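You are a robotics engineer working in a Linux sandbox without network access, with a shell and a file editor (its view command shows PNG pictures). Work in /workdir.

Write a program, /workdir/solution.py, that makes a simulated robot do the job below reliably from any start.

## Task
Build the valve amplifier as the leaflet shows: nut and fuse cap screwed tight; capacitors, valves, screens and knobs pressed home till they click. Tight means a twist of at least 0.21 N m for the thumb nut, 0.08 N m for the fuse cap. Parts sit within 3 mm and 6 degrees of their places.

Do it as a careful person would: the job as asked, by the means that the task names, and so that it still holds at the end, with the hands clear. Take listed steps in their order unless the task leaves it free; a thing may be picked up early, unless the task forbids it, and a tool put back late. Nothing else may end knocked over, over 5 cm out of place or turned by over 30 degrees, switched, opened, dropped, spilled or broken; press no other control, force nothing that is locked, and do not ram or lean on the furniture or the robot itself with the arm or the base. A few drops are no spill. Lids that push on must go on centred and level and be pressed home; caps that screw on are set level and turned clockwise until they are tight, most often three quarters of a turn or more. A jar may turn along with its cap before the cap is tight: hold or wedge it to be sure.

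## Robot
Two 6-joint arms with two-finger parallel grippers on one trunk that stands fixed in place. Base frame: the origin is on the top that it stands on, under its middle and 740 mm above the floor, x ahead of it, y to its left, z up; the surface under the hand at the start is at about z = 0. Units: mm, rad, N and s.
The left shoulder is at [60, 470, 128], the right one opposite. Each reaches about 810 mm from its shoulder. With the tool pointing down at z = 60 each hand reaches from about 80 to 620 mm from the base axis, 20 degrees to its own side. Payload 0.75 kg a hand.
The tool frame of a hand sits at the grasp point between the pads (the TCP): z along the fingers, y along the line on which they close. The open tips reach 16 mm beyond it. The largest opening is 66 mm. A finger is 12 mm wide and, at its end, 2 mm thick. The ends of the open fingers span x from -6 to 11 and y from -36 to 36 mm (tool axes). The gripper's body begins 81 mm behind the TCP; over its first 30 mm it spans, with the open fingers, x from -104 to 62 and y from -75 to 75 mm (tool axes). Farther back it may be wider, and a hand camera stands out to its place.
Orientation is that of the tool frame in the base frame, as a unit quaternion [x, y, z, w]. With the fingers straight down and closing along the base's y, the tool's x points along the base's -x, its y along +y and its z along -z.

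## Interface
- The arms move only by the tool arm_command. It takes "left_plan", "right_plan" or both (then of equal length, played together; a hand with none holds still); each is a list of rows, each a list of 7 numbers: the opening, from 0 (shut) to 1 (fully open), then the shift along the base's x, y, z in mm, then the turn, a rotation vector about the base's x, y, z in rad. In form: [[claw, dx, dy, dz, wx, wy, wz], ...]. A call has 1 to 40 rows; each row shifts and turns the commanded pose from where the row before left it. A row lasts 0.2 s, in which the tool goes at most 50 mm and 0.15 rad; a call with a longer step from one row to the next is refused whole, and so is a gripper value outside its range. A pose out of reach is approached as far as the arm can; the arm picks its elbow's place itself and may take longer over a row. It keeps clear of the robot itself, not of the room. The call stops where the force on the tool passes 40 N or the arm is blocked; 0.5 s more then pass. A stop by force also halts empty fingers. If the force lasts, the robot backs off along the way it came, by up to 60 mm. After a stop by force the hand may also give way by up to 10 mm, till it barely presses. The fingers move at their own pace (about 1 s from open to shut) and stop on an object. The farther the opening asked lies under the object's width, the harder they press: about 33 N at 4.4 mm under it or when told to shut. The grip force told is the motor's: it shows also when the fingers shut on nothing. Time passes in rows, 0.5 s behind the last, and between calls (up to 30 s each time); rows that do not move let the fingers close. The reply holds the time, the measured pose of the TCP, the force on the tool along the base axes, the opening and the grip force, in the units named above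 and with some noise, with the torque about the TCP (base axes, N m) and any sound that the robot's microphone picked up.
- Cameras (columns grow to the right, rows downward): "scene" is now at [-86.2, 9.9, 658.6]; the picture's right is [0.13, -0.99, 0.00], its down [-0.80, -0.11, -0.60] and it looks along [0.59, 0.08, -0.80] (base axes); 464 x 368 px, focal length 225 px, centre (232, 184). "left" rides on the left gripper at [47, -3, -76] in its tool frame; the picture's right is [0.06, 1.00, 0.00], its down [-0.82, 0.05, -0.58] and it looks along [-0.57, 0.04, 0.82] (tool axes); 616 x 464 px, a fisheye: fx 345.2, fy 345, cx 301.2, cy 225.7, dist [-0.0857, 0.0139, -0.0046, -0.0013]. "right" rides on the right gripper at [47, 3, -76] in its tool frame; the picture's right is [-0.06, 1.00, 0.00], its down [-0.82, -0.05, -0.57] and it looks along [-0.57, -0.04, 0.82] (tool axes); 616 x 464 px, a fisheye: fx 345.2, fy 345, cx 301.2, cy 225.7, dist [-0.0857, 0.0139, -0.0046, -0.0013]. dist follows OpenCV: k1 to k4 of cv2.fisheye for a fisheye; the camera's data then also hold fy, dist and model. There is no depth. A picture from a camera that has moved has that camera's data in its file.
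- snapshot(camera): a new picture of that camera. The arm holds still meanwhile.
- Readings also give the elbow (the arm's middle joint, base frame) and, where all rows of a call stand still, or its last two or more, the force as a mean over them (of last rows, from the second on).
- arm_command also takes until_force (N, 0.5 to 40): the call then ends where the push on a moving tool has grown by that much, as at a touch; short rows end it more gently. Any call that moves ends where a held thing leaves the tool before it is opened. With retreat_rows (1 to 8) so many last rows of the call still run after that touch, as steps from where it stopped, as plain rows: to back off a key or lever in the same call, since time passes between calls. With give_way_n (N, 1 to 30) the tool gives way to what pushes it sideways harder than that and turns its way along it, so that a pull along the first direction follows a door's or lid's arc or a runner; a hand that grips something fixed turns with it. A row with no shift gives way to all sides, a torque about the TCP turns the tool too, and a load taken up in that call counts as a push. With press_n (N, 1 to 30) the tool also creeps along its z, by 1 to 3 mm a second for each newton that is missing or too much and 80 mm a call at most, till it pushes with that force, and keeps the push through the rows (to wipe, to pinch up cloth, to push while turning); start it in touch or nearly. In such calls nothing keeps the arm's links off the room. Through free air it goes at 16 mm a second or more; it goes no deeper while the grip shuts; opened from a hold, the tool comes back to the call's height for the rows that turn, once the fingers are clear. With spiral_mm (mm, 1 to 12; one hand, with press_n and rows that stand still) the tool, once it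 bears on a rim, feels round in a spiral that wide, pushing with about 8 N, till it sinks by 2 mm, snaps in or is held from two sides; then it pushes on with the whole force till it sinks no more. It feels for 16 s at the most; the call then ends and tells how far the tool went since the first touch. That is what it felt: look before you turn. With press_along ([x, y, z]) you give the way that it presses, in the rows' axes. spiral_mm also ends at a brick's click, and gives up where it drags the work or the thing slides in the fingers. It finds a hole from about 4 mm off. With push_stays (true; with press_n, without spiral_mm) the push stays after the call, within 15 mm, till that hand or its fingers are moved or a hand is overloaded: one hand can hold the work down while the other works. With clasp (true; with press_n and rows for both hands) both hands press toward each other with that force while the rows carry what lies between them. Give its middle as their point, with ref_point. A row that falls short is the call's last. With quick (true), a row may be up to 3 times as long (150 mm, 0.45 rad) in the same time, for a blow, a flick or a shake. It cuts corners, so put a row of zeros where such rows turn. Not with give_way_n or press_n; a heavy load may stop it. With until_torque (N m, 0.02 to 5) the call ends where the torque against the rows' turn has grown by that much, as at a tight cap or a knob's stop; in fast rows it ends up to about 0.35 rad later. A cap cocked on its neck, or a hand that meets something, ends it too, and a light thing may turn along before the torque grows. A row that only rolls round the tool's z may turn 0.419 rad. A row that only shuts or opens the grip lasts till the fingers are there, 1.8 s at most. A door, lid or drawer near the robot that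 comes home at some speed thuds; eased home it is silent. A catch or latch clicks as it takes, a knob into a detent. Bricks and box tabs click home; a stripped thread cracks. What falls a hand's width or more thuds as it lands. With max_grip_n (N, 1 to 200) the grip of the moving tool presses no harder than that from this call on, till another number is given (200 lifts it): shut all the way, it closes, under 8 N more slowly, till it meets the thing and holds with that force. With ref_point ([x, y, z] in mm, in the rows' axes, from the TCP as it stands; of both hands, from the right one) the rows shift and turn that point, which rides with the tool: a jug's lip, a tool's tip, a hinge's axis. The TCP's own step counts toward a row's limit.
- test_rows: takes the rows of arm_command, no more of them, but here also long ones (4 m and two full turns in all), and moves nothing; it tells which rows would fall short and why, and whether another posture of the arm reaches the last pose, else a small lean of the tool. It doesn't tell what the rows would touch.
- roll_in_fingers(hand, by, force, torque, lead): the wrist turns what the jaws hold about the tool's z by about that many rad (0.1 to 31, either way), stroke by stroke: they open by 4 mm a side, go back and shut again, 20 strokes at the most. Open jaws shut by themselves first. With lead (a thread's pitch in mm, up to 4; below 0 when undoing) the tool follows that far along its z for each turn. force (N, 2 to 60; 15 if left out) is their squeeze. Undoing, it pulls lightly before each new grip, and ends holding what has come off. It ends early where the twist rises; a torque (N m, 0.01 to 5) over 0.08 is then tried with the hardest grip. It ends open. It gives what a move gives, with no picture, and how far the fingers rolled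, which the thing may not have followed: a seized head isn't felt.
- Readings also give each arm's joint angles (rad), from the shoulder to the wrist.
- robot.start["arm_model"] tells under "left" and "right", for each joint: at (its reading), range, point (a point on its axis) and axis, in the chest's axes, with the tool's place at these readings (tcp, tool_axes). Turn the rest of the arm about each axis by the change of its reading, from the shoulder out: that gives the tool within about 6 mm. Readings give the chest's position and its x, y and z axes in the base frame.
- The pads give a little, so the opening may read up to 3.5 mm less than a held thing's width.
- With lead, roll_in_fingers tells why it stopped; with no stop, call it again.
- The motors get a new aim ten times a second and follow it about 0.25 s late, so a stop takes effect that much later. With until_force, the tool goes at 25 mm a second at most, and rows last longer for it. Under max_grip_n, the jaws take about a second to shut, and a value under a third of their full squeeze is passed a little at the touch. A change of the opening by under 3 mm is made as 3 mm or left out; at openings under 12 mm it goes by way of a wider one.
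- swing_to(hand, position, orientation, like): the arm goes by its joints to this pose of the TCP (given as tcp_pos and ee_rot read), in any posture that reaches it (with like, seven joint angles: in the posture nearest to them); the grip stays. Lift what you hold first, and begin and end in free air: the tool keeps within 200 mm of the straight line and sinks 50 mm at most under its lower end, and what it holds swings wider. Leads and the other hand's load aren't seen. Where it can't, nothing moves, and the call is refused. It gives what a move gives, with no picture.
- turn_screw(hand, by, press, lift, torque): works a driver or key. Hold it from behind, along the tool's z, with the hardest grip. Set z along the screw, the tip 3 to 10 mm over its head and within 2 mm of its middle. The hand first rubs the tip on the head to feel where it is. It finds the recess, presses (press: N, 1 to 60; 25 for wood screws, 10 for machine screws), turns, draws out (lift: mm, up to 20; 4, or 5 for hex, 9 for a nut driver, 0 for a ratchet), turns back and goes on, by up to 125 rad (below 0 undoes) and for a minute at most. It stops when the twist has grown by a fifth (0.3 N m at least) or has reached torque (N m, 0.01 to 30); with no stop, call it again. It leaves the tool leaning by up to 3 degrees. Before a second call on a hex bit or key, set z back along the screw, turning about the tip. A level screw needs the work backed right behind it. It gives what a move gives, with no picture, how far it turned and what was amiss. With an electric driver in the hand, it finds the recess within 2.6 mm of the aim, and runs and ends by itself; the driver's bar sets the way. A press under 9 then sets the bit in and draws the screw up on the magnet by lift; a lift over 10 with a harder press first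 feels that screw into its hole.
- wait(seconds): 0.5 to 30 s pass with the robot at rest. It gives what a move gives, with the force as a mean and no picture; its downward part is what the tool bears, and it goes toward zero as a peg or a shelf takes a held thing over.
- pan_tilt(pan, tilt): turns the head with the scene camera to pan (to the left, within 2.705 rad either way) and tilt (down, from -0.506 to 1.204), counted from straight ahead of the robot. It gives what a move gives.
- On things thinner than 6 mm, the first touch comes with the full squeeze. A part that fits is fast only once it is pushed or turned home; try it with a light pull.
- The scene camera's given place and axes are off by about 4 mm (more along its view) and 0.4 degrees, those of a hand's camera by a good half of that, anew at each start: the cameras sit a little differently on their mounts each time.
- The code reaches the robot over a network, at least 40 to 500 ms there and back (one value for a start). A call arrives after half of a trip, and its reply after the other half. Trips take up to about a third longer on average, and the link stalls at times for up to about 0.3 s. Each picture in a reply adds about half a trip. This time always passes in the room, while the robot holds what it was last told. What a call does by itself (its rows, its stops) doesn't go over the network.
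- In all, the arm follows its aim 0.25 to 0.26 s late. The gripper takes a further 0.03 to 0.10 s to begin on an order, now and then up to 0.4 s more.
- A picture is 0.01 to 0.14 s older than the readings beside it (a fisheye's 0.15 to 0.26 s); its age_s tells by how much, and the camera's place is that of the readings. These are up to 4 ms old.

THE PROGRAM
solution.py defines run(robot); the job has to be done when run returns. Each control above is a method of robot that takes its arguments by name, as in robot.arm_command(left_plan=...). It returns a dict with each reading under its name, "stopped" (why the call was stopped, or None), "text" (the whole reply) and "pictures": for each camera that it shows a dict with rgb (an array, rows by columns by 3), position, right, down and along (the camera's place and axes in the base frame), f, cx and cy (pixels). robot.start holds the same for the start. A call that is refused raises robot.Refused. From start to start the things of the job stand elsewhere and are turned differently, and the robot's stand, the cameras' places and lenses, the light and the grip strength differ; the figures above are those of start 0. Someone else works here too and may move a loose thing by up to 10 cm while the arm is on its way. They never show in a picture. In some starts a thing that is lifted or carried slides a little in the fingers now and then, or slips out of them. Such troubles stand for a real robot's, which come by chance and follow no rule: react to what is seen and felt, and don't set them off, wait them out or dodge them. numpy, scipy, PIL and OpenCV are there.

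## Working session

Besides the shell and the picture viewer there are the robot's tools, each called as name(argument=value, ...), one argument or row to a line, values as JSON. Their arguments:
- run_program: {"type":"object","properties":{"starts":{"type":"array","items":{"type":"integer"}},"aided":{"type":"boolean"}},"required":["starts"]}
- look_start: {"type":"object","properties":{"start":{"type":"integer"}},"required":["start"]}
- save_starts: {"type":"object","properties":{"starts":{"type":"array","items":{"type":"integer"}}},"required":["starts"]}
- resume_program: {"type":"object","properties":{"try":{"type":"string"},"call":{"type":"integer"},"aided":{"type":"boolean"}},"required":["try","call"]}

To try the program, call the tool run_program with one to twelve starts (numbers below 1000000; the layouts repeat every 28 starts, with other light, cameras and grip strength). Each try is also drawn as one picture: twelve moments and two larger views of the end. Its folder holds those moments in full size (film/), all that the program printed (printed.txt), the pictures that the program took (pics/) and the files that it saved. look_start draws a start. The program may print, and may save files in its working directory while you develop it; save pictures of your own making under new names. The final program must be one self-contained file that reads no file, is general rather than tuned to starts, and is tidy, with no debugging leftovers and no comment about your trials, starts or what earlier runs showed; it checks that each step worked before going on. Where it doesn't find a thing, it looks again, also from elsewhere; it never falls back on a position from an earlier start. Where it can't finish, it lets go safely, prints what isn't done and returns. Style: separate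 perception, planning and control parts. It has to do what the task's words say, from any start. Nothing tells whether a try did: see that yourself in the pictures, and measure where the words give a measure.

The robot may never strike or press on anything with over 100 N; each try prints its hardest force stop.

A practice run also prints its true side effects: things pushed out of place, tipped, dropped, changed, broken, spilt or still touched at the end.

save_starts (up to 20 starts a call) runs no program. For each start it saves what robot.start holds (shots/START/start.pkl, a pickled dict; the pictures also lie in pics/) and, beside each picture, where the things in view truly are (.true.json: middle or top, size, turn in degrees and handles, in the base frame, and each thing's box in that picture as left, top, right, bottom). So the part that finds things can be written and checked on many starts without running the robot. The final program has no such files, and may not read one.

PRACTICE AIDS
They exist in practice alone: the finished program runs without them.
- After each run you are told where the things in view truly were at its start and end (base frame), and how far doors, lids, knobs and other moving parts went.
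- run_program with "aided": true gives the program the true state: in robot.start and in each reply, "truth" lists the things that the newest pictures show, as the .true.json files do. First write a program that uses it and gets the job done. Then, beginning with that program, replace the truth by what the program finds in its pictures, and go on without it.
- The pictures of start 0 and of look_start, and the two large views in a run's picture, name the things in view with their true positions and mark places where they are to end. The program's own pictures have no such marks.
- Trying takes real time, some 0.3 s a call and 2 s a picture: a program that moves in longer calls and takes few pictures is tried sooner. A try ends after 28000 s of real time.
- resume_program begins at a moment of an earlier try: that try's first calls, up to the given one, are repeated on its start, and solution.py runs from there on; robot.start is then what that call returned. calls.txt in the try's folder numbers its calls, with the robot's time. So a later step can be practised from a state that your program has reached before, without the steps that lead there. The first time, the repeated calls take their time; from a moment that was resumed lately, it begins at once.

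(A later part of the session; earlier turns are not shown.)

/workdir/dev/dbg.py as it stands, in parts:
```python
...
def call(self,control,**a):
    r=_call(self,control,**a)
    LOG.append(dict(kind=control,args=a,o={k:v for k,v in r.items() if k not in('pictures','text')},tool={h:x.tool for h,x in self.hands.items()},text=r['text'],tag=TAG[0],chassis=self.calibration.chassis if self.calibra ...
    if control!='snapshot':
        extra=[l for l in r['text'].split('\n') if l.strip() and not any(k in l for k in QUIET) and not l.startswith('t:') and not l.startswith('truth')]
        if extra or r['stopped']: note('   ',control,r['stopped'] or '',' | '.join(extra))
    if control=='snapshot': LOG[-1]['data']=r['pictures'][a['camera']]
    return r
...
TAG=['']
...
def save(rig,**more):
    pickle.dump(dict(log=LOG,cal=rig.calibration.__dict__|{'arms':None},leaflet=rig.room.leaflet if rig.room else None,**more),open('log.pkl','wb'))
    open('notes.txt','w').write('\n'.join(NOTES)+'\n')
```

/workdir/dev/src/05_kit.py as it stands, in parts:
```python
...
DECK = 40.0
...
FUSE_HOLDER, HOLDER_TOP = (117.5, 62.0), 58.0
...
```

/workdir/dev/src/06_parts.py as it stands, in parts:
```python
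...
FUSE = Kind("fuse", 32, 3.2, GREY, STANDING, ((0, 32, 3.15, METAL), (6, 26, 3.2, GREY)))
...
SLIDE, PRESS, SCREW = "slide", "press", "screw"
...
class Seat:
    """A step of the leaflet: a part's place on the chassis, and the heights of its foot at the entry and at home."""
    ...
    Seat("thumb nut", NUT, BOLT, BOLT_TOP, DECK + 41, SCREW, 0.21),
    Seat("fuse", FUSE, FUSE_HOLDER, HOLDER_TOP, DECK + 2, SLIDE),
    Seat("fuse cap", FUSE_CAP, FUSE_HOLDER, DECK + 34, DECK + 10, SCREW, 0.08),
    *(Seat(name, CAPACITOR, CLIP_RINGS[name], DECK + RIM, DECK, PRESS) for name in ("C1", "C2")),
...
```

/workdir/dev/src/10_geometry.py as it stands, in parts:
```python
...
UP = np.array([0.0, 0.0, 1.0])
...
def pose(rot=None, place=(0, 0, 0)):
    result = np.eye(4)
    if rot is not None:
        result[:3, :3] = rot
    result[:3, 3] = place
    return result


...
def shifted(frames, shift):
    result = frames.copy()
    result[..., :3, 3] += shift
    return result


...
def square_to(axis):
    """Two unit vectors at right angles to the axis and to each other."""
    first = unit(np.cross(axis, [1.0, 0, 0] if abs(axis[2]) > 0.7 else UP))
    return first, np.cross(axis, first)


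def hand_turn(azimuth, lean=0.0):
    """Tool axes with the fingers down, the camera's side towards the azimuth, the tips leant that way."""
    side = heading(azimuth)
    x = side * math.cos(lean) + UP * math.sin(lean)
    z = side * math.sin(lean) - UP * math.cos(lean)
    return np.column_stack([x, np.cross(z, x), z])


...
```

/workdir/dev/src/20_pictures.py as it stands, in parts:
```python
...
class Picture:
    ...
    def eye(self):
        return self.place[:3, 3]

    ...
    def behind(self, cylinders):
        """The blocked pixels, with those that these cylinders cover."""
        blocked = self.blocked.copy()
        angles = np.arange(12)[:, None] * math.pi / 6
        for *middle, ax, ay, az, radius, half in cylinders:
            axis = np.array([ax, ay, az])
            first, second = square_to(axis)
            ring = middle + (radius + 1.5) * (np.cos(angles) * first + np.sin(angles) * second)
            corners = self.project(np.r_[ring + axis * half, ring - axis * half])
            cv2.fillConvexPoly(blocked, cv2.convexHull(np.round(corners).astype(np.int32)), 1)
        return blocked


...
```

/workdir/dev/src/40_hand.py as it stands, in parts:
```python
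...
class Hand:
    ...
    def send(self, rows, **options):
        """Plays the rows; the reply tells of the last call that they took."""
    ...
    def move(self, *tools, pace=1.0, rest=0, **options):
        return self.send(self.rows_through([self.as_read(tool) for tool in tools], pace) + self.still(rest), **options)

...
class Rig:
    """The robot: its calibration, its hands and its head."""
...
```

```bash
cd /workdir/dev; cat src/30_room.py src/32_moves.py
```

```text
# =====================================================================================================
# Planning: clearance, paths and views
# =====================================================================================================

FINGER_BALLS = np.array([(x, y, z, r) for xs, y, z, r in (
    ((0.3, 7.0), 1.3, 14.4, 1.5), ((-1.0, 7.0), 2.6, 8.0, 2.6), ((-3.0, 7.5), 4.3, 0.0, 4.0), ((-5.0, 8.0), 6.8, -10.0, 6.0),
    ((-7.0, 8.0), 10.5, -24.0, 8.5), ((-10.0, 9.0), 15.0, -40.0, 12.0), ((-15.0, 15.0), 18.0, -60.0, 15.0)) for x in xs])
BODY_BALLS = np.array([(x, y, -91.0, 19.0) for x in (-14, 9) for y in (-60, -30, 0, 30, 60)]
                      + [(50, 0, -83, 13), (33, 0, -86, 10), (-86, -10, -117, 26), (-86, 10, -117, 26), (-50, 0, -120, 22),
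                         (-5, 0, -125, 35), (-5, 0, -170, 40), (0, 0, -205, 42)])
NO_BALLS = np.zeros((0, 4))


def hand_balls(gap, load=NO_BALLS):
    """Balls (centre, radius) in the tool frame that fill the hand and what it holds."""
    finger = FINGER_BALLS + [0, gap / 2, 0, 0]
    return np.r_[finger, finger * [1, -1, 1, 1], BODY_BALLS, load]


def corner_distance(sideways, lengthways):
    """The signed distance from a prism, given those from its outline and from its ends."""
    return np.sqrt(np.maximum(sideways, 0) ** 2 + np.maximum(lengthways, 0) ** 2) + np.minimum(np.maximum(sideways, lengthways), 0)


class Room:
    """What the arms have to keep clear of."""

    CELL = 5.0
    CORNER = np.array([-100.0, -900.0])
    CLUTTER_HEIGHT = 95.0
    ROBOT_POSTS = [(0, 0, 54, 50), (0, 0, 45, 105), (-8, 0, 28, 700),
                   (60, 470, 105, 25), (60, 470, 70, 150), (60, -470, 105, 25), (60, -470, 70, 150)]

    def __init__(self, calibration, leaflet):
        self.calibration, self.leaflet = calibration, leaflet
        self.parts = []
        steps = np.meshgrid(np.arange(180), np.arange(380), [0], indexing="ij")
        self.cells = np.stack(steps, -1)[:, :, 0] * self.CELL + np.r_[self.CORNER, 0]
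        self.bare = np.zeros(self.cells.shape[:2], bool)
        self.to_clutter = np.full(self.bare.shape, -50.0, np.float32)

    def update_clutter(self):
        """Whatever place was neither seen bare nor is taken by a known thing may hold someone else's things."""
        self.bare |= self.from_known(self.cells + 8 * UP, self.cylinders()) < 14
        clutter = cv2.morphologyEx(np.uint8(~self.bare), cv2.MORPH_OPEN, np.ones((3, 3)))
        outside, inside = (cv2.distanceTransform(mask, cv2.DIST_L2, 5) for mask in (1 - clutter, clutter))
        self.to_clutter = (outside - inside) * np.float32(self.CELL)

    def cylinders(self, without=None):
        """Rows of middle, axis, radius and half height for the robot's posts, the chassis's fittings and the parts."""
        fittings = ([(*BOLT, 3, BOLT_TOP), (*FUSE_HOLDER, 7, HOLDER_TOP)] + [(*at, 3, SHAFT_TOP) for at in DIALS.values()]
                    + [(x, y, r + 1, DECK + RIM) for x, y, *_, r in (*VALVE_RINGS.values(), *CLIP_RINGS.values())])
        rows = [(x, y, top / 2, *UP, r, top / 2) for x, y, r, top in self.ROBOT_POSTS]
        rows += [(*carry(self.calibration.chassis, [x, y, top / 2]), *UP, r, top / 2) for x, y, r, top in fittings]
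        rows += [row for part in self.parts if part is not without for row in part.cylinders()]
        return np.array(rows)

    def from_furniture(self, points):
        """Distances from the chassis's box and the leaflet's wedge."""
        box = np.abs(carry(inverse(self.calibration.chassis), points)) - [*DECK_HALF, DECK]
        x, y, z = np.moveaxis(carry(inverse(self.leaflet), points), -1, 0)
        face = np.maximum(z * math.sin(LEAFLET_LEAN) - x * math.cos(LEAFLET_LEAN), z - LEAFLET_SIZE[1] * math.cos(LEAFLET_LEAN))
        return np.minimum(corner_distance(corner_distance(box[..., 0], box[..., 1]), box[..., 2]),
                          corner_distance(np.abs(y) - LEAFLET_SIZE[0] / 2, face))

    def from_clutter(self, points):
        sideways = sample(self.to_clutter, ((points[..., :2] - self.CORNER) / self.CELL)[..., ::-1], -50)
        return corner_distance(sideways, points[..., 2] - self.CLUTTER_HEIGHT)

    def from_known(self, points, cylinders):
        flat, cylinders = points.reshape(-1, 3).astype(np.float32), cylinders.astype(np.float32)
        middles, axes = cylinders[:, :3], cylinders[:, 3:6]
        along = flat @ axes.T - (middles * axes).sum(1)
        squared = (flat ** 2).sum(1)[:, None] - 2 * flat @ middles.T + (middles ** 2).sum(1) - along ** 2
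        near = corner_distance(np.sqrt(np.maximum(squared, 0)) - cylinders[:, 6], np.abs(along) - cylinders[:, 7]).min(1)
        return np.minimum(near, self.from_furniture(flat)).reshape(points.shape[:-1])

    def distances(self, points, cylinders):
        """How far points lie from the nearest thing that stands on the table."""
        return np.minimum(self.from_known(points, cylinders), self.from_clutter(points))

    def clearances(self, tools, balls, cylinders):
        """For each tool pose and each ball, its clearance from things and its height over the table."""
        centres = balls[:, :3] @ np.swapaxes(tools[..., :3, :3], -1, -2) + tools[..., None, :3, 3]
        return self.distances(centres, cylinders) - balls[:, 3], centres[..., 2] - balls[:, 3]

    def least_clearance(self, tools, balls, cylinders):
        return np.minimum(*self.clearances(tools, balls, cylinders)).min(-1)

    def in_work_area(self, points):
        """Which points lie over the part of the table where this job's things can be."""
        free = [np.hypot(points[..., 0] - x, points[..., 1] - y) > radius for x, y, radius, _ in self.ROBOT_POSTS]
        return (np.all(free, 0) & (np.abs(points[..., 0] - 360) < 360) & (self.from_furniture(points) > 0)
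                & (np.abs(carry(inverse(self.leaflet), points)[..., 1]) < 570))

    def hidden(self, eye, points):
        """Which points the chassis or the leaflet hide from an eye."""
        steps = (eye - points)[..., None, :] * np.array([0.03, 0.07, 0.12, 0.2, 0.3, 0.45, 0.6, 0.8])[:, None]
        return (self.from_furniture(points[..., None, :] + steps) < 0).any(-1)


def travel_time(start, end):
    """Roughly how many seconds a move between two postures takes."""
    change = np.abs(end - start)
    return np.maximum(2.0 * change[..., :3].max(-1), 1.4 * change[..., 3:].max(-1))


def transit(room, arm, start, end, balls, without=None, margin=22.0):
    """Postures that lead from one to another, with the arm raised no more than needed to keep clear on the way."""
    share = np.linspace(0, 1, 5 + int(6 * travel_time(start, end)))
    cylinders, best = room.cylinders(without), None
    for lift, ramp in [(0.0, 1)] + [(lift, ramp) for lift in (0.08, 0.16, 0.25, 0.35, 0.5, 0.7) for ramp in (0.3, 0.1)]:
        hump = np.sin(np.clip(np.minimum(share, 1 - share) / ramp, 0, 1) * math.pi / 2)
        progress = np.clip(1.2 * share - 0.1, 0, 1) if ramp == 0.1 else share
        path = start + progress[:, None] * (end - start) + hump[:, None] * lift * np.array([0, -1, 0.3, 0, 0.4, 0])
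        path = np.clip(path, np.minimum(arm.LOW + 0.1, np.minimum(start, end)), np.maximum(arm.HIGH - 0.1, np.maximum(start, end)))
        tools = np.array([arm.forward(q) for q in path])
        clear = room.least_clearance(tools, balls, cylinders)
        from_ends = [np.linalg.norm(tools[:, :3, 3] - tools[i, :3, 3], axis=1) for i in (0, -1)]
        wanted = np.minimum(margin, np.minimum(clear[0] + 0.2 * from_ends[0], clear[-1] + 0.2 * from_ends[1]) - 2)
        lack = (wanted - clear).max()
        if best is None or lack < best[0] - 1:
            best = lack, path
        if lack <= 0:
            break
    return best[1][1:]


class ViewPlanner:
    """Picks the hand-camera views that tell most about the arms' errors or about the unseen table."""

    def __init__(self, room, side, template):
        self.room, self.side, self.template = room, side, template
        arm, mount = room.calibration.arms[side], room.calibration.mount(side)
        random = np.random.default_rng(0)
        tools = np.array([pose(rotation(heading(towards) * lean) @ hand_turn(out * arm.sign + math.pi + spin),
                               arm.shoulder * [1, 1, 0] + heading(out * arm.sign) * far + UP * height)
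                          for out, far, height, spin, towards, lean in random.uniform(
                              [-1.55, 170, 160, -2.2, 0, 0], [0.5, 640, 250, 2.2, 2 * math.pi, 0.85], (3500, 6))])
        x, y, z = carry(inverse(room.leaflet), tools[:, :3, 3]).T
        tools = tools[(arm.ease(tools) > 0) & (np.abs(y) < 560) & (x < z * math.tan(LEAFLET_LEAN) - 110)]
        self.postures = arm.solve(tools)
        self.clear = room.least_clearance(tools, hand_balls(MAX_GAP), room.cylinders())
        self.cameras = tools @ mount
        self.unused = np.ones(len(tools), bool)

    def sight(self, points, farthest):
        """Which views see which points from near and steeply enough."""
        rays = points - self.cameras[:, None, :3, 3]
        distance = np.linalg.norm(rays, axis=-1)
        free = sample(self.template.margin, self.template.pixels(rays @ self.cameras[:, :3, :3]), 1) == 0
        return free & (distance < farthest) & (rays[..., 2] < -0.55 * distance)

    def choose(self, gains, now, least_clear):
        value = np.where(self.unused & (self.clear > least_clear), gains / (4 + travel_time(now, self.postures)), -1)
        index = value.argmax()
        self.unused[index] = False
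        return index if value[index] > 0 else None

    def for_calibration(self, now):
        model = self.room.calibration
        rings = MARKS.points[MARKS.kinds != MARKS.BORDER][::12]
        share = self.sight(carry(model.chassis, np.r_[rings, MARKS.points[MARKS.owners == "edge"][::5]]), 520).mean(1)
        if sum(sighting[0] == self.side for sighting in model.sightings) < 2:
            return self.choose(share ** 4 * (share > 0.2), now, 55)
        gains = np.zeros(len(share))
        for i in np.flatnonzero(share > min(0.4, 0.6 * share.max())):
            gains[i] = model.worth(self.side, self.postures[i]) ** 2
        return self.choose(gains, now, 35)

    def coverage(self, points):
        """Which views show which points of the table well."""
        sight = self.sight(points, 400)
        views, spots = np.nonzero(sight & (self.room.from_furniture(points) < 90))
        sight[views, spots] = ~self.room.hidden(self.cameras[views, :3, 3], points[spots])
        return sight


# =====================================================================================================
# Planning: grips, and the way of a part to its seat
# =====================================================================================================

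# For each kind: the width that the fingers meet, the height of their tips in a grip from above, and that of a slanted grip.
HOLDS = {TRANSFORMER: (58, 6, 15), DISC: (21.6, 4.8, 8), NUT: (28, 2.5, 7), FUSE: (6.3, 20, 25), FUSE_CAP: (22, 9, 15),
         CAPACITOR: (30, 20, 28), SCREEN: (29, 25, 31), GREEN_VALVE: (20, 19, 30), RED_VALVE: (26, 29, 38),
         BLACK_VALVE: (31, 40, 47), RED_KNOB: (23, 5, 11), BLUE_KNOB: (23, 5, 11), YELLOW_KNOB: (23, 5, 11)}
TIP, PAD = 15.8, np.array([3.0, 0.0, 9.5])
UPRIGHT_SLANTS, RAISING_SLANTS = (0, 10, -10, 20, -20, 28, -28), (36, 43, 50, -48, -55, -61)
RELAYING_SLANTS = (75, -75, 90, -90, 105, -105, 128, -128, 142, -142)
SPINS = np.array([pose(rotation(UP * angle)) for angle in np.arange(48) * math.pi / 24])


class Grip:
    """How a part sits in the fingers: they close across its axis, and slant by so many degrees from it."""

    def __init__(self, kind, slant):
        self.kind, self.slant = kind, slant
        self.width, tips, height = HOLDS[kind]
        angle = math.radians(slant)
        if slant in UPRIGHT_SLANTS:
            height = tips + (TIP - PAD[2]) * math.cos(angle) + 5 * abs(math.sin(angle))
        turn = hand_turn(0, angle)
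        self.tool = pose(turn, UP * height - turn @ (PAD * [kind not in (NUT, FUSE_CAP), 1, 1]))

    @property
    def load(self):
        """Balls in the tool frame that fill the part."""
        kind = self.kind
        heights = np.linspace(0.3 * min(kind.radius, kind.height), kind.height - 0.3 * min(kind.radius, kind.height), 4)
        if kind.height > 1.5 * kind.radius:
            centres, radius = heights[:, None] * UP, kind.radius
        else:
            radius = kind.height / 2 + 1
            centres = (kind.radius - radius + 2) * SPINS[::6, :3, 0] + UP * kind.height / 2
        return np.c_[carry(inverse(self.tool), centres), np.full(len(centres), radius)]


def part_frame(foot, axis):
    """A frame at a part's foot with z along its axis; for a lying part x points straight down."""
    y, x = square_to(axis)
    return pose(np.column_stack([x, y, axis] if abs(axis[2]) < 0.7 else [y, x, axis]), foot)


@dataclass
class Stance:
    """Where a hand stands to take or leave a part, and how far it opens there."""

    tool: np.ndarray
    opening: float


@dataclass
class Move:
    """One carry of a part, to its seat or to a stop on the table."""

    side: str
    grip: Grip
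    take: Stance
    leave: Stance
    stop: Part
    cost: float


class MovePlanner:
    """Finds the safest chain of carries from where a part is to its seat, with stops on the table to change the grip or the hand."""

    HOVER, STOP_COST = 50.0, 14.0

    def __init__(self, room, part, seat):
        self.room, self.seat = room, seat
        self.part = Part(FUSE, part.foot + UP * FUSE_IN_STAND, UP) if part.kind is FUSE_STAND else part
        self.cylinders = room.cylinders(without=part)

    def finger_costs(self, tools, grip):
        """For each tool pose, the cost and size of the opening that best keeps the fingers off the neighbours."""
        openings, costs = np.minimum(grip.width + np.array([16, 10, 6]), MAX_GAP), []
        for opening, extra in zip(openings, (0, 1, 3)):
            things, table = self.room.clearances(tools, hand_balls(opening)[:2 * len(FINGER_BALLS)], self.cylinders)
            near = things.min(-1)
            costs.append(np.where((near > -3) & (table.min(-1) > -1), extra + 0.5 * np.maximum(4 - near, 0) ** 2, np.inf))
        return np.min(costs, 0), openings[np.argmin(costs, 0)]

    def rate(self, arm, grip, frames, rise, in_the_open=False):
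        """For each frame of the part, the cost of the best stance, its tool pose and its opening."""
        tools = frames[:, None] @ SPINS[::4 if in_the_open else 1] @ grip.tool
        roll = np.abs(tools[..., 2, 1])
        usable = (tools[..., 2, 2] < (-0.55 if grip.slant > 0 else -0.45)) & (roll < (0.01 if in_the_open else 0.51))
        ease = np.full(usable.shape, -1.0)
        ease[usable] = np.minimum(arm.ease(tools[usable]), arm.ease(shifted(tools[usable], UP * rise)) + 0.05)
        usable = ease > 0
        costs, openings = np.full(usable.shape, np.inf), np.full(usable.shape, min(grip.width + 24, MAX_GAP), float)
        if usable.any():
            q, chosen = arm.solve(tools[usable]), tools[usable]
            things, table = self.room.clearances(chosen, BODY_BALLS, self.cylinders)
            body = np.minimum(things.min(-1), table.min(-1))
            costs[usable] = (np.where(body > 7, 0.04 * np.maximum(22 - body, 0) ** 2, np.inf) + 25 * np.maximum(0.25 - ease[usable], 0)
                             + 40 * roll[usable] ** 2 + 5 * roll[usable] + np.abs(q) @ [0, 0, 0, 0.5, 0, 0.4] + 4 * np.maximum(0.8 - q[:, 4], 0))
            if not in_the_open:
                extra, openings[usable] = self.finger_costs(chosen, grip)
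                costs[usable] += extra
        best = np.arange(len(frames)), costs.argmin(1)
        return costs[best], tools[best], openings[best]

    def stops(self, count, lying):
        """Poses of the part at free places of the table that lie near its way."""
        spots = self.room.cells[::8, ::8].reshape(-1, 3)
        spots = spots[self.room.in_work_area(spots)]
        kind = self.part.kind
        free = self.room.distances(spots + UP * 10, self.cylinders) - (kind.height / 2 if lying else kind.radius)
        target = self.seat.frame(self.room.calibration.chassis, 0)[:3, 3]
        detour = np.linalg.norm(spots - self.part.middle, axis=1) + np.linalg.norm(spots - target, axis=1)
        order = np.argsort(detour + 6 * np.maximum(60 - free, 0))
        order = order[free[order] > 22][:count]
        extras = 0.004 * detour[order] + 0.1 * np.maximum(50 - free[order], 0)
        if not lying:
            return [Part(kind, spot, UP) for spot in spots[order]], extras
        axes = SPINS[::6, :3, 0]
        return ([Part(kind, spot + UP * kind.radius - axis * kind.height / 2, axis) for spot in spots[order] for axis in axes],
                np.repeat(extras, len(axes)))

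    def search(self, slants, stops, extras, shunned):
        """The first carry of the cheapest chain over these stops, or None."""
        start, end = part_frame(self.part.foot, self.part.axis), self.seat.frame(self.room.calibration.chassis, self.seat.home)
        between = np.array([part_frame(stop.foot, stop.axis) for stop in stops]).reshape(-1, 4, 4)
        holds, rated = [(side, Grip(self.part.kind, slant)) for side in SIDES for slant in slants], []
        for side, grip in holds:
            arm = self.room.calibration.arms[side]
            here = self.rate(arm, grip, start[None], self.HOVER)
            there = self.rate(arm, grip, end[None], self.seat.entry - self.seat.home + 15)
            here[0][0] += 12 * shunned.count((side, grip.slant))
            there[0][0] += 0.004 * grip.slant ** 2 + 0.25 * abs(grip.slant)
            if grip.slant not in ((0,) if self.seat.way == SCREW else UPRIGHT_SLANTS):
                there[0][0] = np.inf
            rated.append([np.concatenate(v) for v in zip(here, there, self.rate(arm, grip, between, self.HOVER, True))])
        costs = np.array([cost for cost, _, _ in rated])
        to_go = np.r_[np.inf, 0.0, np.full(len(stops), np.inf)]
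        for _ in range(3):
            onward = (costs + to_go).min(1)
            to_go[2:] = (costs[:, 2:] + onward[:, None]).min(0) + self.STOP_COST + extras
        totals = costs[:, :1] + costs + to_go
        hold, node = np.unravel_index(totals.argmin(), totals.shape)
        if not np.isfinite(totals[hold, node]):
            return None
        take, leave = (Stance(rated[hold][1][i], rated[hold][2][i]) for i in (0, node))
        return Move(*holds[hold], take, leave, stops[node - 2] if node > 1 else None, totals[hold, node])

    def plan(self, shunned=()):
        """The next carry; grips (side, slant) that have failed are shunned."""
        best = self.search(UPRIGHT_SLANTS, [], np.zeros(0), shunned)
        if (best is None or best.cost > 1.5 * self.STOP_COST) and self.part.kind is not FUSE:
            best = self.search(UPRIGHT_SLANTS + RAISING_SLANTS, *self.stops(90, False), shunned)
        if best is None or best.cost > 5.5 * self.STOP_COST:
            (standing, a), (lying, b) = self.stops(40, False), self.stops(25, True)
            wider = self.search(UPRIGHT_SLANTS + RAISING_SLANTS + RELAYING_SLANTS, standing + lying, np.r_[a, b], shunned)
            best = min(filter(None, (best, wider)), key=lambda move: move.cost, default=None)
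        return best
```

```bash
cd /workdir/dev; cat src/40_hand.py src/50_scout.py e3.py dbg.py lib.py build.py shots.py t24.py
```

```text
# =====================================================================================================
# Control: one hand
# =====================================================================================================

class Hand:
    """Moves one arm in calibrated coordinates and keeps its latest readings."""

    ROW_SHIFT, ROW_TURN = 45.0, 0.14

    def __init__(self, rig, side):
        self.rig, self.side = rig, side
        self.model = rig.calibration
        self.arm = self.model.arms[side]
        self.take_readings(rig.robot.start)
        self.aim = self.read_pose
        self.claw = 1.0

    def take_readings(self, reply):
        side = self.side
        self.joints = np.array(reply[side + "_joint angles"], float)[[0, 1, 3, 4, 5, 6]]
        self.read_pose = self.arm.forward(self.joints)
        self.force = np.array(reply[side + "_ft_force"], float)
        self.moment = np.array(reply[side + "_moment"], float)
        self.gap = float(reply[side + "_finger_gap"])

    @property
    def tool(self):
        """The true pose of the tool."""
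        return self.model.tool(self.side, self.joints)

    @property
    def posture(self):
        return self.model.true_joints(self.side, self.joints)

    def as_read(self, tool):
        """What the readings would tell with the tool truly at this pose."""
        joints = self.arm.solve(tool)
        if np.isnan(joints).any():
            return tool @ inverse(self.tool) @ self.read_pose
        return self.arm.forward(self.model.read_joints(self.side, joints))

    def rows_through(self, poses, pace=1.0):
        """Rows of even length that lead the commanded pose through these poses, given as read."""
        poses = [self.aim, *poses]
        steps = np.array([step_between(a, b) for a, b in zip(poses, poses[1:])])
        lengths = np.maximum(np.linalg.norm(steps[:, :3], axis=1) / self.ROW_SHIFT,
                             np.linalg.norm(steps[:, 3:], axis=1) / self.ROW_TURN) / pace + 1e-9
        ends = np.cumsum(lengths)
        rows, here = [], self.aim
        for mark in np.linspace(0, ends[-1], math.ceil(ends[-1]) + 1)[1:]:
            i = min(np.searchsorted(ends, mark), len(steps) - 1)
            there = nudged(poses[i], steps[i] * (1 - (ends[i] - mark) / lengths[i]))
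            rows.append(np.r_[self.claw, step_between(here, there)])
            here = there
        return rows

    def still(self, count):
        return [np.r_[self.claw, np.zeros(6)]] * count

    def send(self, rows, **options):
        """Plays the rows; the reply tells of the last call that they took."""
        while True:
            now, rows = rows[:40], rows[40:]
            reply = self.rig.call("arm_command", **{self.side + "_plan": [[float(v) for v in row] for row in now]}, **options)
            for row in now:
                self.aim = nudged(self.aim, row[1:])
            if reply["stopped"] or "out of reach" in reply["text"] or "press_n" in options:
                self.aim = self.read_pose
                return reply
            if not rows:
                return reply

    def move(self, *tools, pace=1.0, rest=0, **options):
        return self.send(self.rows_through([self.as_read(tool) for tool in tools], pace) + self.still(rest), **options)

    def correct(self, goal, pace=1.0, rest=0, **options):
        """Moves the commanded pose by what the tool lacks of the goal, and so allows for the sag of the joints."""
        aim = nudged(self.aim, step_between(self.read_pose, self.as_read(goal)))
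        return self.send(self.rows_through([aim], pace) + self.still(rest), **options)

    def settle(self, goal, tolerance=(0.8, 1.5), tries=7):
        """Corrects until the tool is within so many mm of the goal, sideways and in height."""
        for attempt in range(tries + 1):
            miss = step_between(self.tool, goal)
            if np.hypot(*miss[:2]) < tolerance[0] and abs(miss[2]) < tolerance[1] and np.linalg.norm(miss[3:]) < 0.012:
                return True
            if attempt == tries or self.correct(goal, 0.35, 1)["stopped"]:
                return False

    def touch_down(self, depth, force=6.0):
        """Lowers the tool slowly by at most so many mm; tells whether it met something."""
        rows = self.rows_through([shifted(self.aim, -UP * depth)], 3 / self.ROW_SHIFT)
        return bool(self.send(rows, until_force=force)["stopped"])

    def open_to(self, gap, **options):
        self.claw = min(gap / MAX_GAP, 1.0)
        return self.send(self.still(2), **options)

    def travel(self, goal, *then, rest=0, load=NO_BALLS, without=None):
        """Goes to a posture on a clear path, then straight through further tool poses."""
        path = transit(self.rig.room, self.arm, self.posture, goal, hand_balls(max(self.gap, self.claw * MAX_GAP), load), without)
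        poses = [self.arm.forward(self.model.read_joints(self.side, q)) for q in path]
        return self.send(self.rows_through(poses + [self.as_read(tool) for tool in then]) + self.still(rest))

    @property
    def parking(self):
        return pose(hand_turn(math.pi), self.arm.shoulder + [220, 0, 130])

    def park(self):
        if np.linalg.norm(self.tool[:3, 3] - self.parking[:3, 3]) > 40:
            self.travel(self.arm.solve(self.parking))

    def picture(self, reply):
        picture = Picture(reply["pictures"][self.side], np.eye(4))
        picture.taken = self.side, self.joints, self.gap
        self.rig.place(picture)
        return picture

    def look(self):
        return self.picture(self.rig.call("snapshot", camera=self.side))


class Rig:
    """The robot: its calibration, its hands and its head."""

    def __init__(self, robot):
        self.robot = robot
        self.calibration = Calibration()
        self.room = None
        self.hands = {side: Hand(self, side) for side in SIDES}

    def call(self, control, **arguments):
        reply = getattr(self.robot, control)(**arguments)
        for side, hand in self.hands.items():
            if side + "_tcp_pos" in reply:
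                hand.take_readings(reply)
        return reply

    def place(self, picture):
        """Gives a hand camera's picture its pose by the present calibration."""
        side, joints, gap = picture.taken
        tool = self.calibration.tool(side, joints)
        picture.place = tool @ self.calibration.mount(side)
        picture.block_fingers(tool, gap)

    def overview(self):
        data = self.call("snapshot", camera="scene")["pictures"]["scene"]
        u, _, v = np.linalg.svd(np.column_stack([data["right"], data["down"], data["along"]]))
        return Picture(data, pose(u @ v, data["position"]))


# =====================================================================================================
# Control: looking around
# =====================================================================================================

class Trouble(Exception):
    """A step has not worked out."""


class Scout:
    """Takes the cameras around: calibrates the arms, maps the table and keeps track of the parts."""

    def __init__(self, rig):
        self.rig, self.model = rig, rig.calibration
        self.room, self.views, self.pictures = None, {}, []

    def find_furniture(self):
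        picture = self.rig.overview()
        chassis = find_chassis(picture)
        if chassis is None:
            raise Trouble("the chassis is not in view")
        self.model.new_chassis_place(chassis)
        self.room = self.rig.room = Room(self.model, find_leaflet(picture, chassis))

    def view(self, hand, index):
        hand.claw = 1.0
        hand.travel(self.views[hand.side].postures[index], rest=3)
        self.pictures.append(hand.look())
        return self.pictures[-1]

    def sight_chassis(self, picture, rough):
        """Adds what the picture tells of the chassis to the calibration."""
        side, joints, _ = picture.taken
        camera = inverse(self.model.chassis) @ picture.place
        if rough:
            camera = search_chassis(picture, camera)
        camera, information, share = track_chassis(picture, camera, picture.blocked, [], (8, 5, 3, 2), np.array([10] * 3 + [0.1] * 3))
        if share > 0.6:
            self.model.add(side, joints, camera, information)
        return share > 0.6

    def survey(self):
        for hand in self.rig.hands.values():
            hand.move(hand.parking)
        self.find_furniture()
        spots = self.room.cells[::4, ::4].reshape(-1, 3) + UP * 10
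        spots = spots[self.room.in_work_area(spots) & (np.abs(spots[:, 0] - 350) < 320) & (self.room.from_furniture(spots) > 12)]
        unseen = np.ones(len(spots), bool)
        for side, hand in self.rig.hands.items():
            template = hand.picture(self.rig.robot.start)
            views = self.views[side] = ViewPlanner(self.room, side, template)
            cover, first, sighted = views.coverage(spots), len(self.pictures), 0
            while sighted < 6:
                index = views.for_calibration(hand.posture)
                if index is None or len(self.pictures) - first > 14:
                    raise Trouble(f"the {side} hand's camera does not make out the chassis")
                sighted += self.sight_chassis(self.view(hand, index), sighted < 3)
                unseen &= ~cover[index] | (sighted < 3)
            own = (spots[:, 1] > self.model.chassis[1, 3] - 40) | (side == "right")
            for _ in range(10):
                gains = cover[:, unseen & own].sum(1)
                index = views.choose(gains * (gains >= 6), hand.posture, 35)
                if index is None:
                    break
                self.sight_chassis(self.view(hand, index), False)
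                unseen &= ~cover[index]
            hand.park()
            seat = camera_seat(self.pictures[first:], self.model.mounts[side])
            if seat is not None:
                self.model.mounts[side] = seat
            for _ in range(3):
                self.model.refit()
        for picture in self.pictures:
            self.rig.place(picture)
        self.room.parts = take_stock(self.pictures, self.room, KIT)
        for picture in self.pictures:
            self.room.bare |= bare_cells(picture, self.room.cells)
        self.room.update_clutter()
def held_part(hand,kind,held):
    F=hand.tool@held;return Part(kind,F[:3,3],F[:3,2])
def take(rig,part,move,seat):
    room=rig.room;hand=rig.hands[move.side]
    for o in rig.hands.values():
        if o is not hand: o.park()
    T=move.take.tool;look=shifted(T,25*UP-45*T[:3,2])
    if hand.arm.ease(look)<-0.1: look=shifted(T,50*UP)
    hand.claw=min(move.take.opening/MAX_GAP,1)
    hand.travel(hand.arm.solve(shifted(look,10*UP)) if hand.arm.ease(shifted(look,10*UP))>-0.1 else hand.arm.solve(look),look,rest=3);TAG[0]='look '+part.kind.name
    P=hand.look();new=fit_resting(P,part.kind,part.state,part.middle,part.heading,8,0.0,2000)
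    if part.state==LYING:
        if part.kind in TUBES:
            if new.axis@part.axis<0: new=new.reversed()
            new.way_round=part.way_round+way_round_by_ends(P,new)
            if new.way_round<0: new=new.reversed()
    note('look',part.kind.name,'fit',new.fit,'view',new.view,'way',float(part.way_round),float(new.way_round),'moved',new.middle-part.middle,'turn',math.degrees(math.acos(np.clip(new.axis@part.axis,-1,1))))
    if new.fit<0.15: raise Trouble('not seen')
    room.parts[room.parts.index(part)]=new
    if new.axis@part.axis<0.9 or np.linalg.norm(new.middle-part.middle)>10: return new,None
    off=UP*FUSE_IN_STAND*(part.kind is FUSE_STAND)
    F=part_frame(new.foot+off,new.axis);T=F@inverse(part_frame(part.foot+off,part.axis))@T
    top=max(new.cylinders(),key=lambda r:r[2]);top=(new.kind.height if new.state!=LYING else 2*new.kind.radius)
    above=shifted(T,UP*(top+4-(T[2,3]+TIP*T[2,2]-5*abs(T[2,0]))))
    hand.correct(above,0.5,1);n=len(LOG);ok=hand.settle(above,(1.2,3));note('above',ok,len(LOG)-n,step_between(hand.tool,above)[:3])
    hand.correct(T,0.25,1);note('down',step_between(hand.tool,T)[:3]);n=len(LOG);ok=hand.settle(T,(1.0,1.2));note('at',ok,len(LOG)-n,step_between(hand.tool,T)[:3],hand.force)
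    before=hand.tool;hand.open_to(0,max_grip_n=15 if seat.kind is FUSE else 200);hand.send(hand.still(2))
    H=inverse(hand.tool)@F;note('grip gap',hand.gap,move.grip.width,'shift',step_between(before,hand.tool)[:3],'in hand',H[:3,3],H[:3,2]*57.3)
    if not move.grip.width-4.5<hand.gap<move.grip.width+2: raise Trouble('no grip')
    axis=unit(H[:3,2]*[1,0,1]);mid=carry(H,[0,0,0]);H=nudged(H,np.r_[0,-H[1,3],0,turn_between(H[:3,2],axis)])
    room.parts.remove(new)
    if new.kind is FUSE_STAND: room.parts.append(Part(Kind('stand',15,15,PLAIN,STANDING,()),new.foot,UP))
    hand.correct(shifted(hand.tool,UP*40),0.4)
    return new,H
def put(rig,move,H,kind):
    hand=rig.hands[move.side];T=move.leave.tool
    F=T@H;F=nudged(F,np.r_[move.stop.foot-F[:3,3],turn_between(F[:3,2],move.stop.axis)]);T=F@inverse(H)
    hand.travel(hand.arm.solve(shifted(T,UP*45)),shifted(T,UP*20),load=move.grip.load,rest=1);note('carried gap',hand.gap)
    hand.settle(shifted(T,UP*7),(3,2.5));TAG[0]='put';hand.look()
    met=hand.touch_down(16);note('touch',met,'z off',(hand.tool[2,3]-T[2,3]),hand.force)
    F=hand.tool@H;hand.open_to(move.leave.opening);hand.correct(shifted(hand.tool,UP*60),0.5)
    part=Part(kind,F[:3,3]*[1,1,0]+UP*move.stop.foot[2],move.stop.axis,1,1,1.0);rig.room.parts.append(part);return part
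def insert(rig,move,H,seat,done):
    hand=rig.hands[move.side];C=rig.calibration;T=move.leave.tool
    def goal(chassis,height):
        F=T@H;S=seat.frame(chassis,height);return nudged(F,np.r_[S[:3,3]-F[:3,3],turn_between(F[:3,2],S[:3,2])])@inverse(H)
    hover=goal(C.chassis,seat.entry+14);hi=shifted(hover,UP*20)
    hand.travel(hand.arm.solve(hi if hand.arm.ease(hi)>-0.1 else hover),load=move.grip.load);hand.correct(hover,0.4,3);note('carried gap',hand.gap)
    TAG[0]='hover '+seat.name;P=hand.look()
    blocked=P.behind([r for p in rig.room.parts+[held_part(hand,seat.kind,H)] for r in p.cylinders()])
    c0=inverse(C.chassis)@P.place;c,I,f=track_chassis(P,c0,blocked,['BOLT']*(seat.kind is not TRANSFORMER),(8,5,3,2),np.array([2.]*3+[.008]*3))
    local=P.place@inverse(c) if f>0.5 else C.chassis
    note('track',float(f),'seat shift',seat.frame(local,seat.entry)[:3,3]-seat.frame(C.chassis,seat.entry)[:3,3],'tilt',np.degrees(step_between(C.chassis,local)[3:]))
    G=goal(local,seat.entry+3);hand.correct(G,0.25,1);n=len(LOG);ok=hand.settle(G,(0.6,2));note('entry',ok,len(LOG)-n,step_between(hand.tool,G)[:3],np.degrees(step_between(hand.tool,G)[3:]))
    where=lambda:carry(inverse(seat.frame(local,0)),(hand.tool@H)[:3,3])
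    hand.look()
    force={SLIDE:10,PRESS:25,SCREW:8}[seat.way]
    hand.send(hand.still(10),press_n=force,spiral_mm=4,press_along=[float(v) for v in hand.read_pose[:3,:3]@hand.tool[:3,:3].T@-UP]);note('pressed',where(),'home',seat.home,hand.force,hand.gap)
    if seat.way==SCREW:
        for k in range(3):
            r=rig.call('roll_in_fingers',hand=hand.side,by=12.0,force=20,torque=seat.torque*1.3,lead=1.0);hand.aim=hand.read_pose;hand.claw=hand.gap/MAX_GAP;note('rolled',where(),hand.gap,hand.joints)
            if 'twist' in r['text'] or 'tight' in r['text']: break
    elif where()[2]>seat.home+3:
        hand.send(hand.still(15),press_n=force+5,spiral_mm=4);note('pressed again',where(),hand.force,hand.gap)
    hand.open_to(move.leave.opening);hand.correct(shifted(hand.tool,UP*50),0.4,3);TAG[0]='after '+seat.name;hand.look()
    rig.room.parts.append(Part(seat.kind,seat.frame(C.chassis,seat.home)[:3,3],UP));done.append(rig.room.parts[-1])
def run(robot):
    rig=Rig(robot);scout=Scout(rig);done=[]
    try:
        scout.survey();room=rig.room;note('stock',len(room.parts))
        for seat in [STEPS[i] for i in (0,1,2,3,4,5,7,10,13,14,16)]:
            note('=====',seat.name);tgt=seat.frame(rig.calibration.chassis,seat.home)[:3,3]
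            part=min([p for p in room.parts if p not in done and p.kind is (FUSE_STAND if seat.kind is FUSE else seat.kind)],key=lambda p:np.linalg.norm(p.middle-tgt))
            try:
                for k in range(6):
                    move=MovePlanner(room,part,seat).plan();note('plan',move.side,move.grip.slant,float(move.cost),move.stop and move.stop.foot)
                    part,H=take(rig,part,move,seat)
                    if H is None: continue
                    if move.stop: part=put(rig,move,H,seat.kind)
                    else: insert(rig,move,H,seat,done);break
            except Trouble as e:
                note('TROUBLE',e);h=rig.hands[move.side];h.open_to(move.take.opening);h.correct(shifted(h.tool,UP*60),0.5)
        for h in rig.hands.values(): h.park()
    except Exception: print(traceback.format_exc())
    save(rig)
import pickle, time, traceback
LOG=[];_call=Rig.call;_look=Hand.look;NOTES=[]
QUIET=('_tcp_pos','_ee_rot','_ft_force','_moment','_finger_gap','_grasp_force','_joint angles','_elbow','chest ','head pan','joints allow','mean force','stops so far')
def note(*a):
    t=[e['o']['t'] for e in LOG if 't' in e['o']]
    NOTES.append('[%d %.0fs] '%(len(LOG),t[-1] if t else 0)+' '.join(str(x) if not isinstance(x,float) else '%.2f'%x for x in a))
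def call(self,control,**a):
    r=_call(self,control,**a)
    LOG.append(dict(kind=control,args=a,o={k:v for k,v in r.items() if k not in('pictures','text')},tool={h:x.tool for h,x in self.hands.items()},text=r['text'],tag=TAG[0],chassis=self.calibration.chassis if self.calibration.chassis_places else None))
    if control!='snapshot':
        extra=[l for l in r['text'].split('\n') if l.strip() and not any(k in l for k in QUIET) and not l.startswith('t:') and not l.startswith('truth')]
        if extra or r['stopped']: note('   ',control,r['stopped'] or '',' | '.join(extra))
    if control=='snapshot': LOG[-1]['data']=r['pictures'][a['camera']]
    return r
def look(self):
    p=_look(self);LOG[-1].update(place=p.place,side=self.side,gap=self.gap,joints=self.joints);return p
TAG=['']
Rig.call=call;Hand.look=look
np.set_printoptions(precision=1,suppress=True,linewidth=170)
def save(rig,**more):
    pickle.dump(dict(log=LOG,cal=rig.calibration.__dict__|{'arms':None},leaflet=rig.room.leaflet if rig.room else None,**more),open('log.pkl','wb'))
    open('notes.txt','w').write('\n'.join(NOTES)+'\n')
import build,pickle,json,time,sys
exec(compile(build.source(),'lib_src','exec'))
from tools import sheet,load,snaps
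np.set_printoptions(precision=2,suppress=True,linewidth=170)
def truth(s):
    seen={}
    for c in ['scene','left','right']:
        for t in json.load(open(f'/workdir/shots/{s%28}/pics/000_{c}.true.json'))['things']: seen[(t['name'],tuple(t['centre']))]=t
    return list(seen.values())
def given(d):
    u,_,vt=np.linalg.svd(np.array([d['right'],d['down'],d['along']]).T);return pose(u@vt,d['position'])
def session(run):
    D=load(run);C=Calibration();C.__dict__.update({k:v for k,v in D['cal'].items() if k!='arms'})
    room=Room(C,D['leaflet']);pics=[]
    for i,e in enumerate(D['log']):
        if 'joints' in e:
            T=C.tool(e['side'],e['joints']);P=Picture(e['data'],T@C.mount(e['side']));P.block_fingers(T,e['gap']);P.taken=e['side'],e['joints'],e['gap'];P.tag=e['tag'];P.index=i+1;P.tool=T;pics.append(P)
    return D,C,room,pics
RUNS=['008_start0','008_start12','008_start25']+['009_start%d'%s for s in (1,15,22,9,18,23,27,2,19,7)]
NAMES={'ring transformer':TRANSFORMER,'clamp disc':DISC,'fuse':FUSE_STAND,'thumb nut':NUT,'blue capacitor':CAPACITOR,'red rectifier valve':RED_VALVE,'large black valve':BLACK_VALVE,'small green valve':GREEN_VALVE,'valve screen':SCREEN,'red knob':RED_KNOB,'blue knob':BLUE_KNOB,'yellow knob':YELLOW_KNOB,'fuse cap':FUSE_CAP}
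def true_parts(s): return [(NAMES[t['name']],np.array(t['centre'],float)) for t in truth(s) if t['name'] in NAMES]
import sys,glob
def source(upto=99):
    return ''.join(open(f).read() for f in sorted(glob.glob('/workdir/dev/src/*.py')) if int(f.split('/')[-1][:2])<=upto)
if __name__=='__main__':
    s=source()
    for extra in sys.argv[1:]: s+='\n\n'+open('/workdir/dev/'+extra).read()
    compile(s,'solution.py','exec');open('/workdir/solution.py','w').write(s)
import sys
from tools import *
run=sys.argv[1];L=load(run)['log'];ids=[int(a) for a in sys.argv[3:]];sc=float(sys.argv[2])
sheet([L[i-1]['data']['rgb'] for i in ids],max(1,int(1300/616/sc)),'a',sc,[str(i)+' '+L[i-1]['tag'] for i in ids])
from lib import *
KINDS={k.name:k for k in KIT}
def stocked(run):
    D,C,room,pics=session(run)
    room.parts=[Part(KINDS[n],f,a,fit,1,w) for n,f,a,fit,w in pickle.load(open(f'stock_{run}.pkl','rb'))]
    for P in pics: room.bare|=bare_cells(P,room.cells)
    room.update_clutter();return room,pics
if __name__=='__main__':
  for run in RUNS[int(sys.argv[1])::2]:
    room,pics=stocked(run);loose=list(room.parts);out=[];t=time.time()
    for seat in STEPS:
        tgt=seat.frame(room.calibration.chassis,seat.home)[:3,3]
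        part=min([p for p in loose if p.kind is (FUSE_STAND if seat.kind is FUSE else seat.kind)],key=lambda p:np.linalg.norm(p.middle-tgt));loose.remove(part);w=''
        for k in range(5):
            m=MovePlanner(room,part,seat).plan()
            if m is None: w+='NONE';break
            if k==0: w+='%.0f:'%m.cost
            w+='%s%d%s '%(m.side[0],m.grip.slant,'' if m.take.opening>=min(66,m.grip.width+16) else '!');room.parts.remove(part)
            part=m.stop or Part(seat.kind,tgt,UP);room.parts.append(part)
            if m.stop is None: break
        out.append(seat.name[-4:].replace(' ','')+' '+w.strip())
    print(run[4:],'%.0fs'%(time.time()-t),' | '.join(out),flush=True)
```

```bash
cd /workdir/dev; python3 - <<'E'
import re
s=open('src/32_moves.py').read()
s=s.replace("""    y, x = square_to(axis)
    return pose(np.column_stack([x, y, axis] if abs(axis[2]) < 0.7 else [y, x, axis]), foot)""","""    first, second = square_to(axis)
    return pose(np.column_stack([second, -first, axis]), foot)""")
open('src/32_moves.py','w').write(s)
s=open('src/06_parts.py').read()
s=s.replace('Seat("fuse", FUSE, FUSE_HOLDER, HOLDER_TOP, DECK + 2, SLIDE)','Seat("fuse", FUSE, FUSE_HOLDER, HOLDER_TOP, DECK, SLIDE)')
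s=s.replace('DECK + 34, DECK + 10, SCREW','DECK + 32, DECK + 10, SCREW')
open('src/06_parts.py','w').write(s)
E
cat > e4.py <<'E'
def run(robot):
    rig=Rig(robot);h=rig.hands['left']
    def mark(t): TAG[0]=t
    try:
        for h2 in rig.hands.values(): h2.move(h2.parking)
        for base in (pose(hand_turn(math.pi),[330,200,220]),pose(hand_turn(math.pi+0.6),[250,30,200])):
            mark('arrive');h.move(base)
            for s in (0.5,0.5,0.5,1,2,4): mark('wait');rig.call('wait',seconds=s)
            for ax in (0,1,2):
                for d,n in ((3,5),(-3,9),(3,4)):
                    for k in range(n):
                        mark('step%d %d'%(ax,d));r=np.r_[1.0,np.eye(6)[ax]*d];h.send([r])
                        if k==n-1:
                            for s in (0.5,1,3): mark('wait');rig.call('wait',seconds=s)
            for k in range(3):
                mark('down');h.send([np.r_[1.0,0,0,-10,0,0,0]]*2)
                for s in (0.5,1): mark('wait');rig.call('wait',seconds=s)
            h.move(shifted(base,UP*30))
    except Exception: print(traceback.format_exc())
    save(rig)
E
python3 build.py dbg.py e4.py; cat t28.py; (OMP_NUM_THREADS=1 timeout 1500 python3 t24.py 0 > t24_0.txt 2>&1 &) ; (OMP_NUM_THREADS=1 timeout 1500 python3 t24.py 1 > t24_1.txt 2>&1 &)
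```

```text
from lib import *
def seq(run,side,a,b):
    D=load(run);L=D['log'];arm=Kinematics(side)
    J=lambda e:np.array(e['o'][side+'_joint angles'])[[0,1,3,4,5,6]]
    last=[e for e in L[:a] if 't' in e['o']][-1];aim=arm.forward(J(last));qc=arm.solve(aim);q=J(last)
    for i in range(a,b):
        e=L[i];pl=e['args'].get(side+'_plan')
        if not pl: continue
        for r in pl: aim=nudged(aim,np.array(r[1:]))
        qn=arm.solve(aim);print(i+1,len(pl),'cmd',np.degrees(qn-qc).round(2),'act',np.degrees(J(e)-q).round(2),'lag',np.degrees(qn-J(e)).round(2));qc=qn;q=J(e)
seq('011_start23','left',51,62);print();seq('011_start0','left',85,93);print();seq('011_start23','right',104,114)
```

run_program(
  starts=[0,23],
)

```text
start 0: the program ran to its end; ended at 252 s after 198 calls; force stops 0; side effects: none; picture: runs/012_start0/film.png
truly, at the start (base frame, mm): amplifier chassis middle [348.0, 50.0, 46.0], turned -90.0 degrees; ring transformer middle [306.0, 281.0, 15.0], turned -163.0 degrees; clamp disc middle [333.0, 503.0, 6.0], turned -27.0 degrees; fuse middle [368.0, -166.0, 20.0], turned -111.0 degrees; thumb nut middle [416.0, -222.0, 7.0], turned 70.0 degrees; blue capacitor middle [147.0, 90.0, 15.0], turned -35.0 degrees; blue capacitor middle [451.0, -152.0, 15.0], turned 165.0 degrees; red rectifier valve middle [221.0, -144.0, 13.0], turned 112.0 degrees; large black valve middle [598.0, 454.0, 16.0], turned 178.0 degrees; large black valve middle [409.0, 277.0, 16.0], turned 124.0 degrees; small green valve middle [514.0, 365.0, 10.0], turned -3.0 degrees; valve screen middle [107.0, -8.0, 15.0], turned 62.0 degrees; small green valve middle [358.0, -254.0, 10.0], turned -146.0 degrees; valve screen middle [171.0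, 355.0, 15.0], turned -126.0 degrees; small green valve middle [223.0, 435.0, 10.0], turned 142.0 degrees; valve screen middle [537.0, -204.0, 15.0], turned 108.0 degrees
truly, at the end (base frame, mm): amplifier chassis middle [348.0, 50.0, 46.0], turned -90.0 degrees; ring transformer middle [306.0, 281.0, 15.0], turned -163.0 degrees; clamp disc middle [333.0, 503.0, 6.0], turned -27.0 degrees; fuse middle [368.0, -166.0, 20.0], turned -111.0 degrees; thumb nut middle [416.0, -222.0, 7.0], turned 70.0 degrees; blue capacitor middle [147.0, 90.0, 15.0], turned -35.0 degrees; blue capacitor middle [451.0, -152.0, 15.0], turned 165.0 degrees; red rectifier valve middle [221.0, -144.0, 13.0], turned 112.0 degrees; large black valve middle [598.0, 454.0, 16.0], turned 178.0 degrees; large black valve middle [409.0, 277.0, 16.0], turned 124.0 degrees; small green valve middle [514.0, 365.0, 10.0], turned -3.0 degrees; valve screen middle [107.0, -8.0, 15.0], turned 62.0 degrees; small green valve middle [358.0, -254.0, 10.0], turned -146.0 degrees; valve screen middle [171.0, 355.0, 15.0], turned -126.0 degrees; small green valve middle [223.0, 435.0, 10.0], turned 142.0 degrees; valve screen middle [537.0, -204.0, 15.0], turned 108.0 degrees

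start 23: the program ran to its end; ended at 280 s after 198 calls; force stops 0; side effects: none; picture: runs/012_start23/film.png
truly, at the start (base frame, mm): amplifier chassis middle [193.0, 60.0, 46.0], turned 101.0 degrees; ring transformer middle [564.0, 308.0, 15.0], turned 93.0 degrees; clamp disc middle [499.0, 417.0, 6.0], turned 3.0 degrees; fuse middle [373.0, -206.0, 20.0], turned -105.0 degrees; thumb nut middle [415.0, -13.0, 7.0], turned -95.0 degrees; blue capacitor middle [121.0, -193.0, 15.0], turned -163.0 degrees; blue capacitor middle [458.0, -104.0, 15.0], turned 81.0 degrees; red rectifier valve middle [543.0, -362.0, 13.0], turned -69.0 degrees; large black valve middle [269.0, 336.0, 16.0], turned 135.0 degrees; large black valve middle [93.0, 309.0, 16.0], turned -101.0 degrees; small green valve middle [386.0, 125.0, 10.0], turned 67.0 degrees; valve screen middle [302.0, -283.0, 15.0], turned -88.0 degrees; small green valve middle [367.0, -72.0, 10.0], turned 165.0 degrees; valve screen middle [326.0, 443.0, 15.0], turned 84.0 degrees; small green valve middle [447.0, 67.0, 10.0], turned -68.0 degrees; valve screen middle [503.0, -239.0, 15.0], turned 103.0 degrees
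truly, at the end (base frame, mm): amplifier chassis middle [193.0, 60.0, 46.0], turned 101.0 degrees; ring transformer middle [564.0, 308.0, 15.0], turned 93.0 degrees; clamp disc middle [499.0, 417.0, 6.0], turned 3.0 degrees; fuse middle [373.0, -206.0, 20.0], turned -105.0 degrees; thumb nut middle [415.0, -13.0, 7.0], turned -95.0 degrees; blue capacitor middle [121.0, -193.0, 15.0], turned -163.0 degrees; blue capacitor middle [458.0, -104.0, 15.0], turned 81.0 degrees; red rectifier valve middle [543.0, -362.0, 13.0], turned -69.0 degrees; large black valve middle [269.0, 336.0, 16.0], turned 135.0 degrees; large black valve middle [93.0, 309.0, 16.0], turned -101.0 degrees; small green valve middle [386.0, 125.0, 10.0], turned 67.0 degrees; valve screen middle [302.0, -283.0, 15.0], turned -88.0 degrees; small green valve middle [367.0, -72.0, 10.0], turned 165.0 degrees; valve screen middle [326.0, 443.0, 15.0], turned 84.0 degrees; small green valve middle [447.0, 67.0, 10.0], turned -68.0 degrees; valve screen middle [503.0, -239.0, 15.0], turned 103.0 degrees
```

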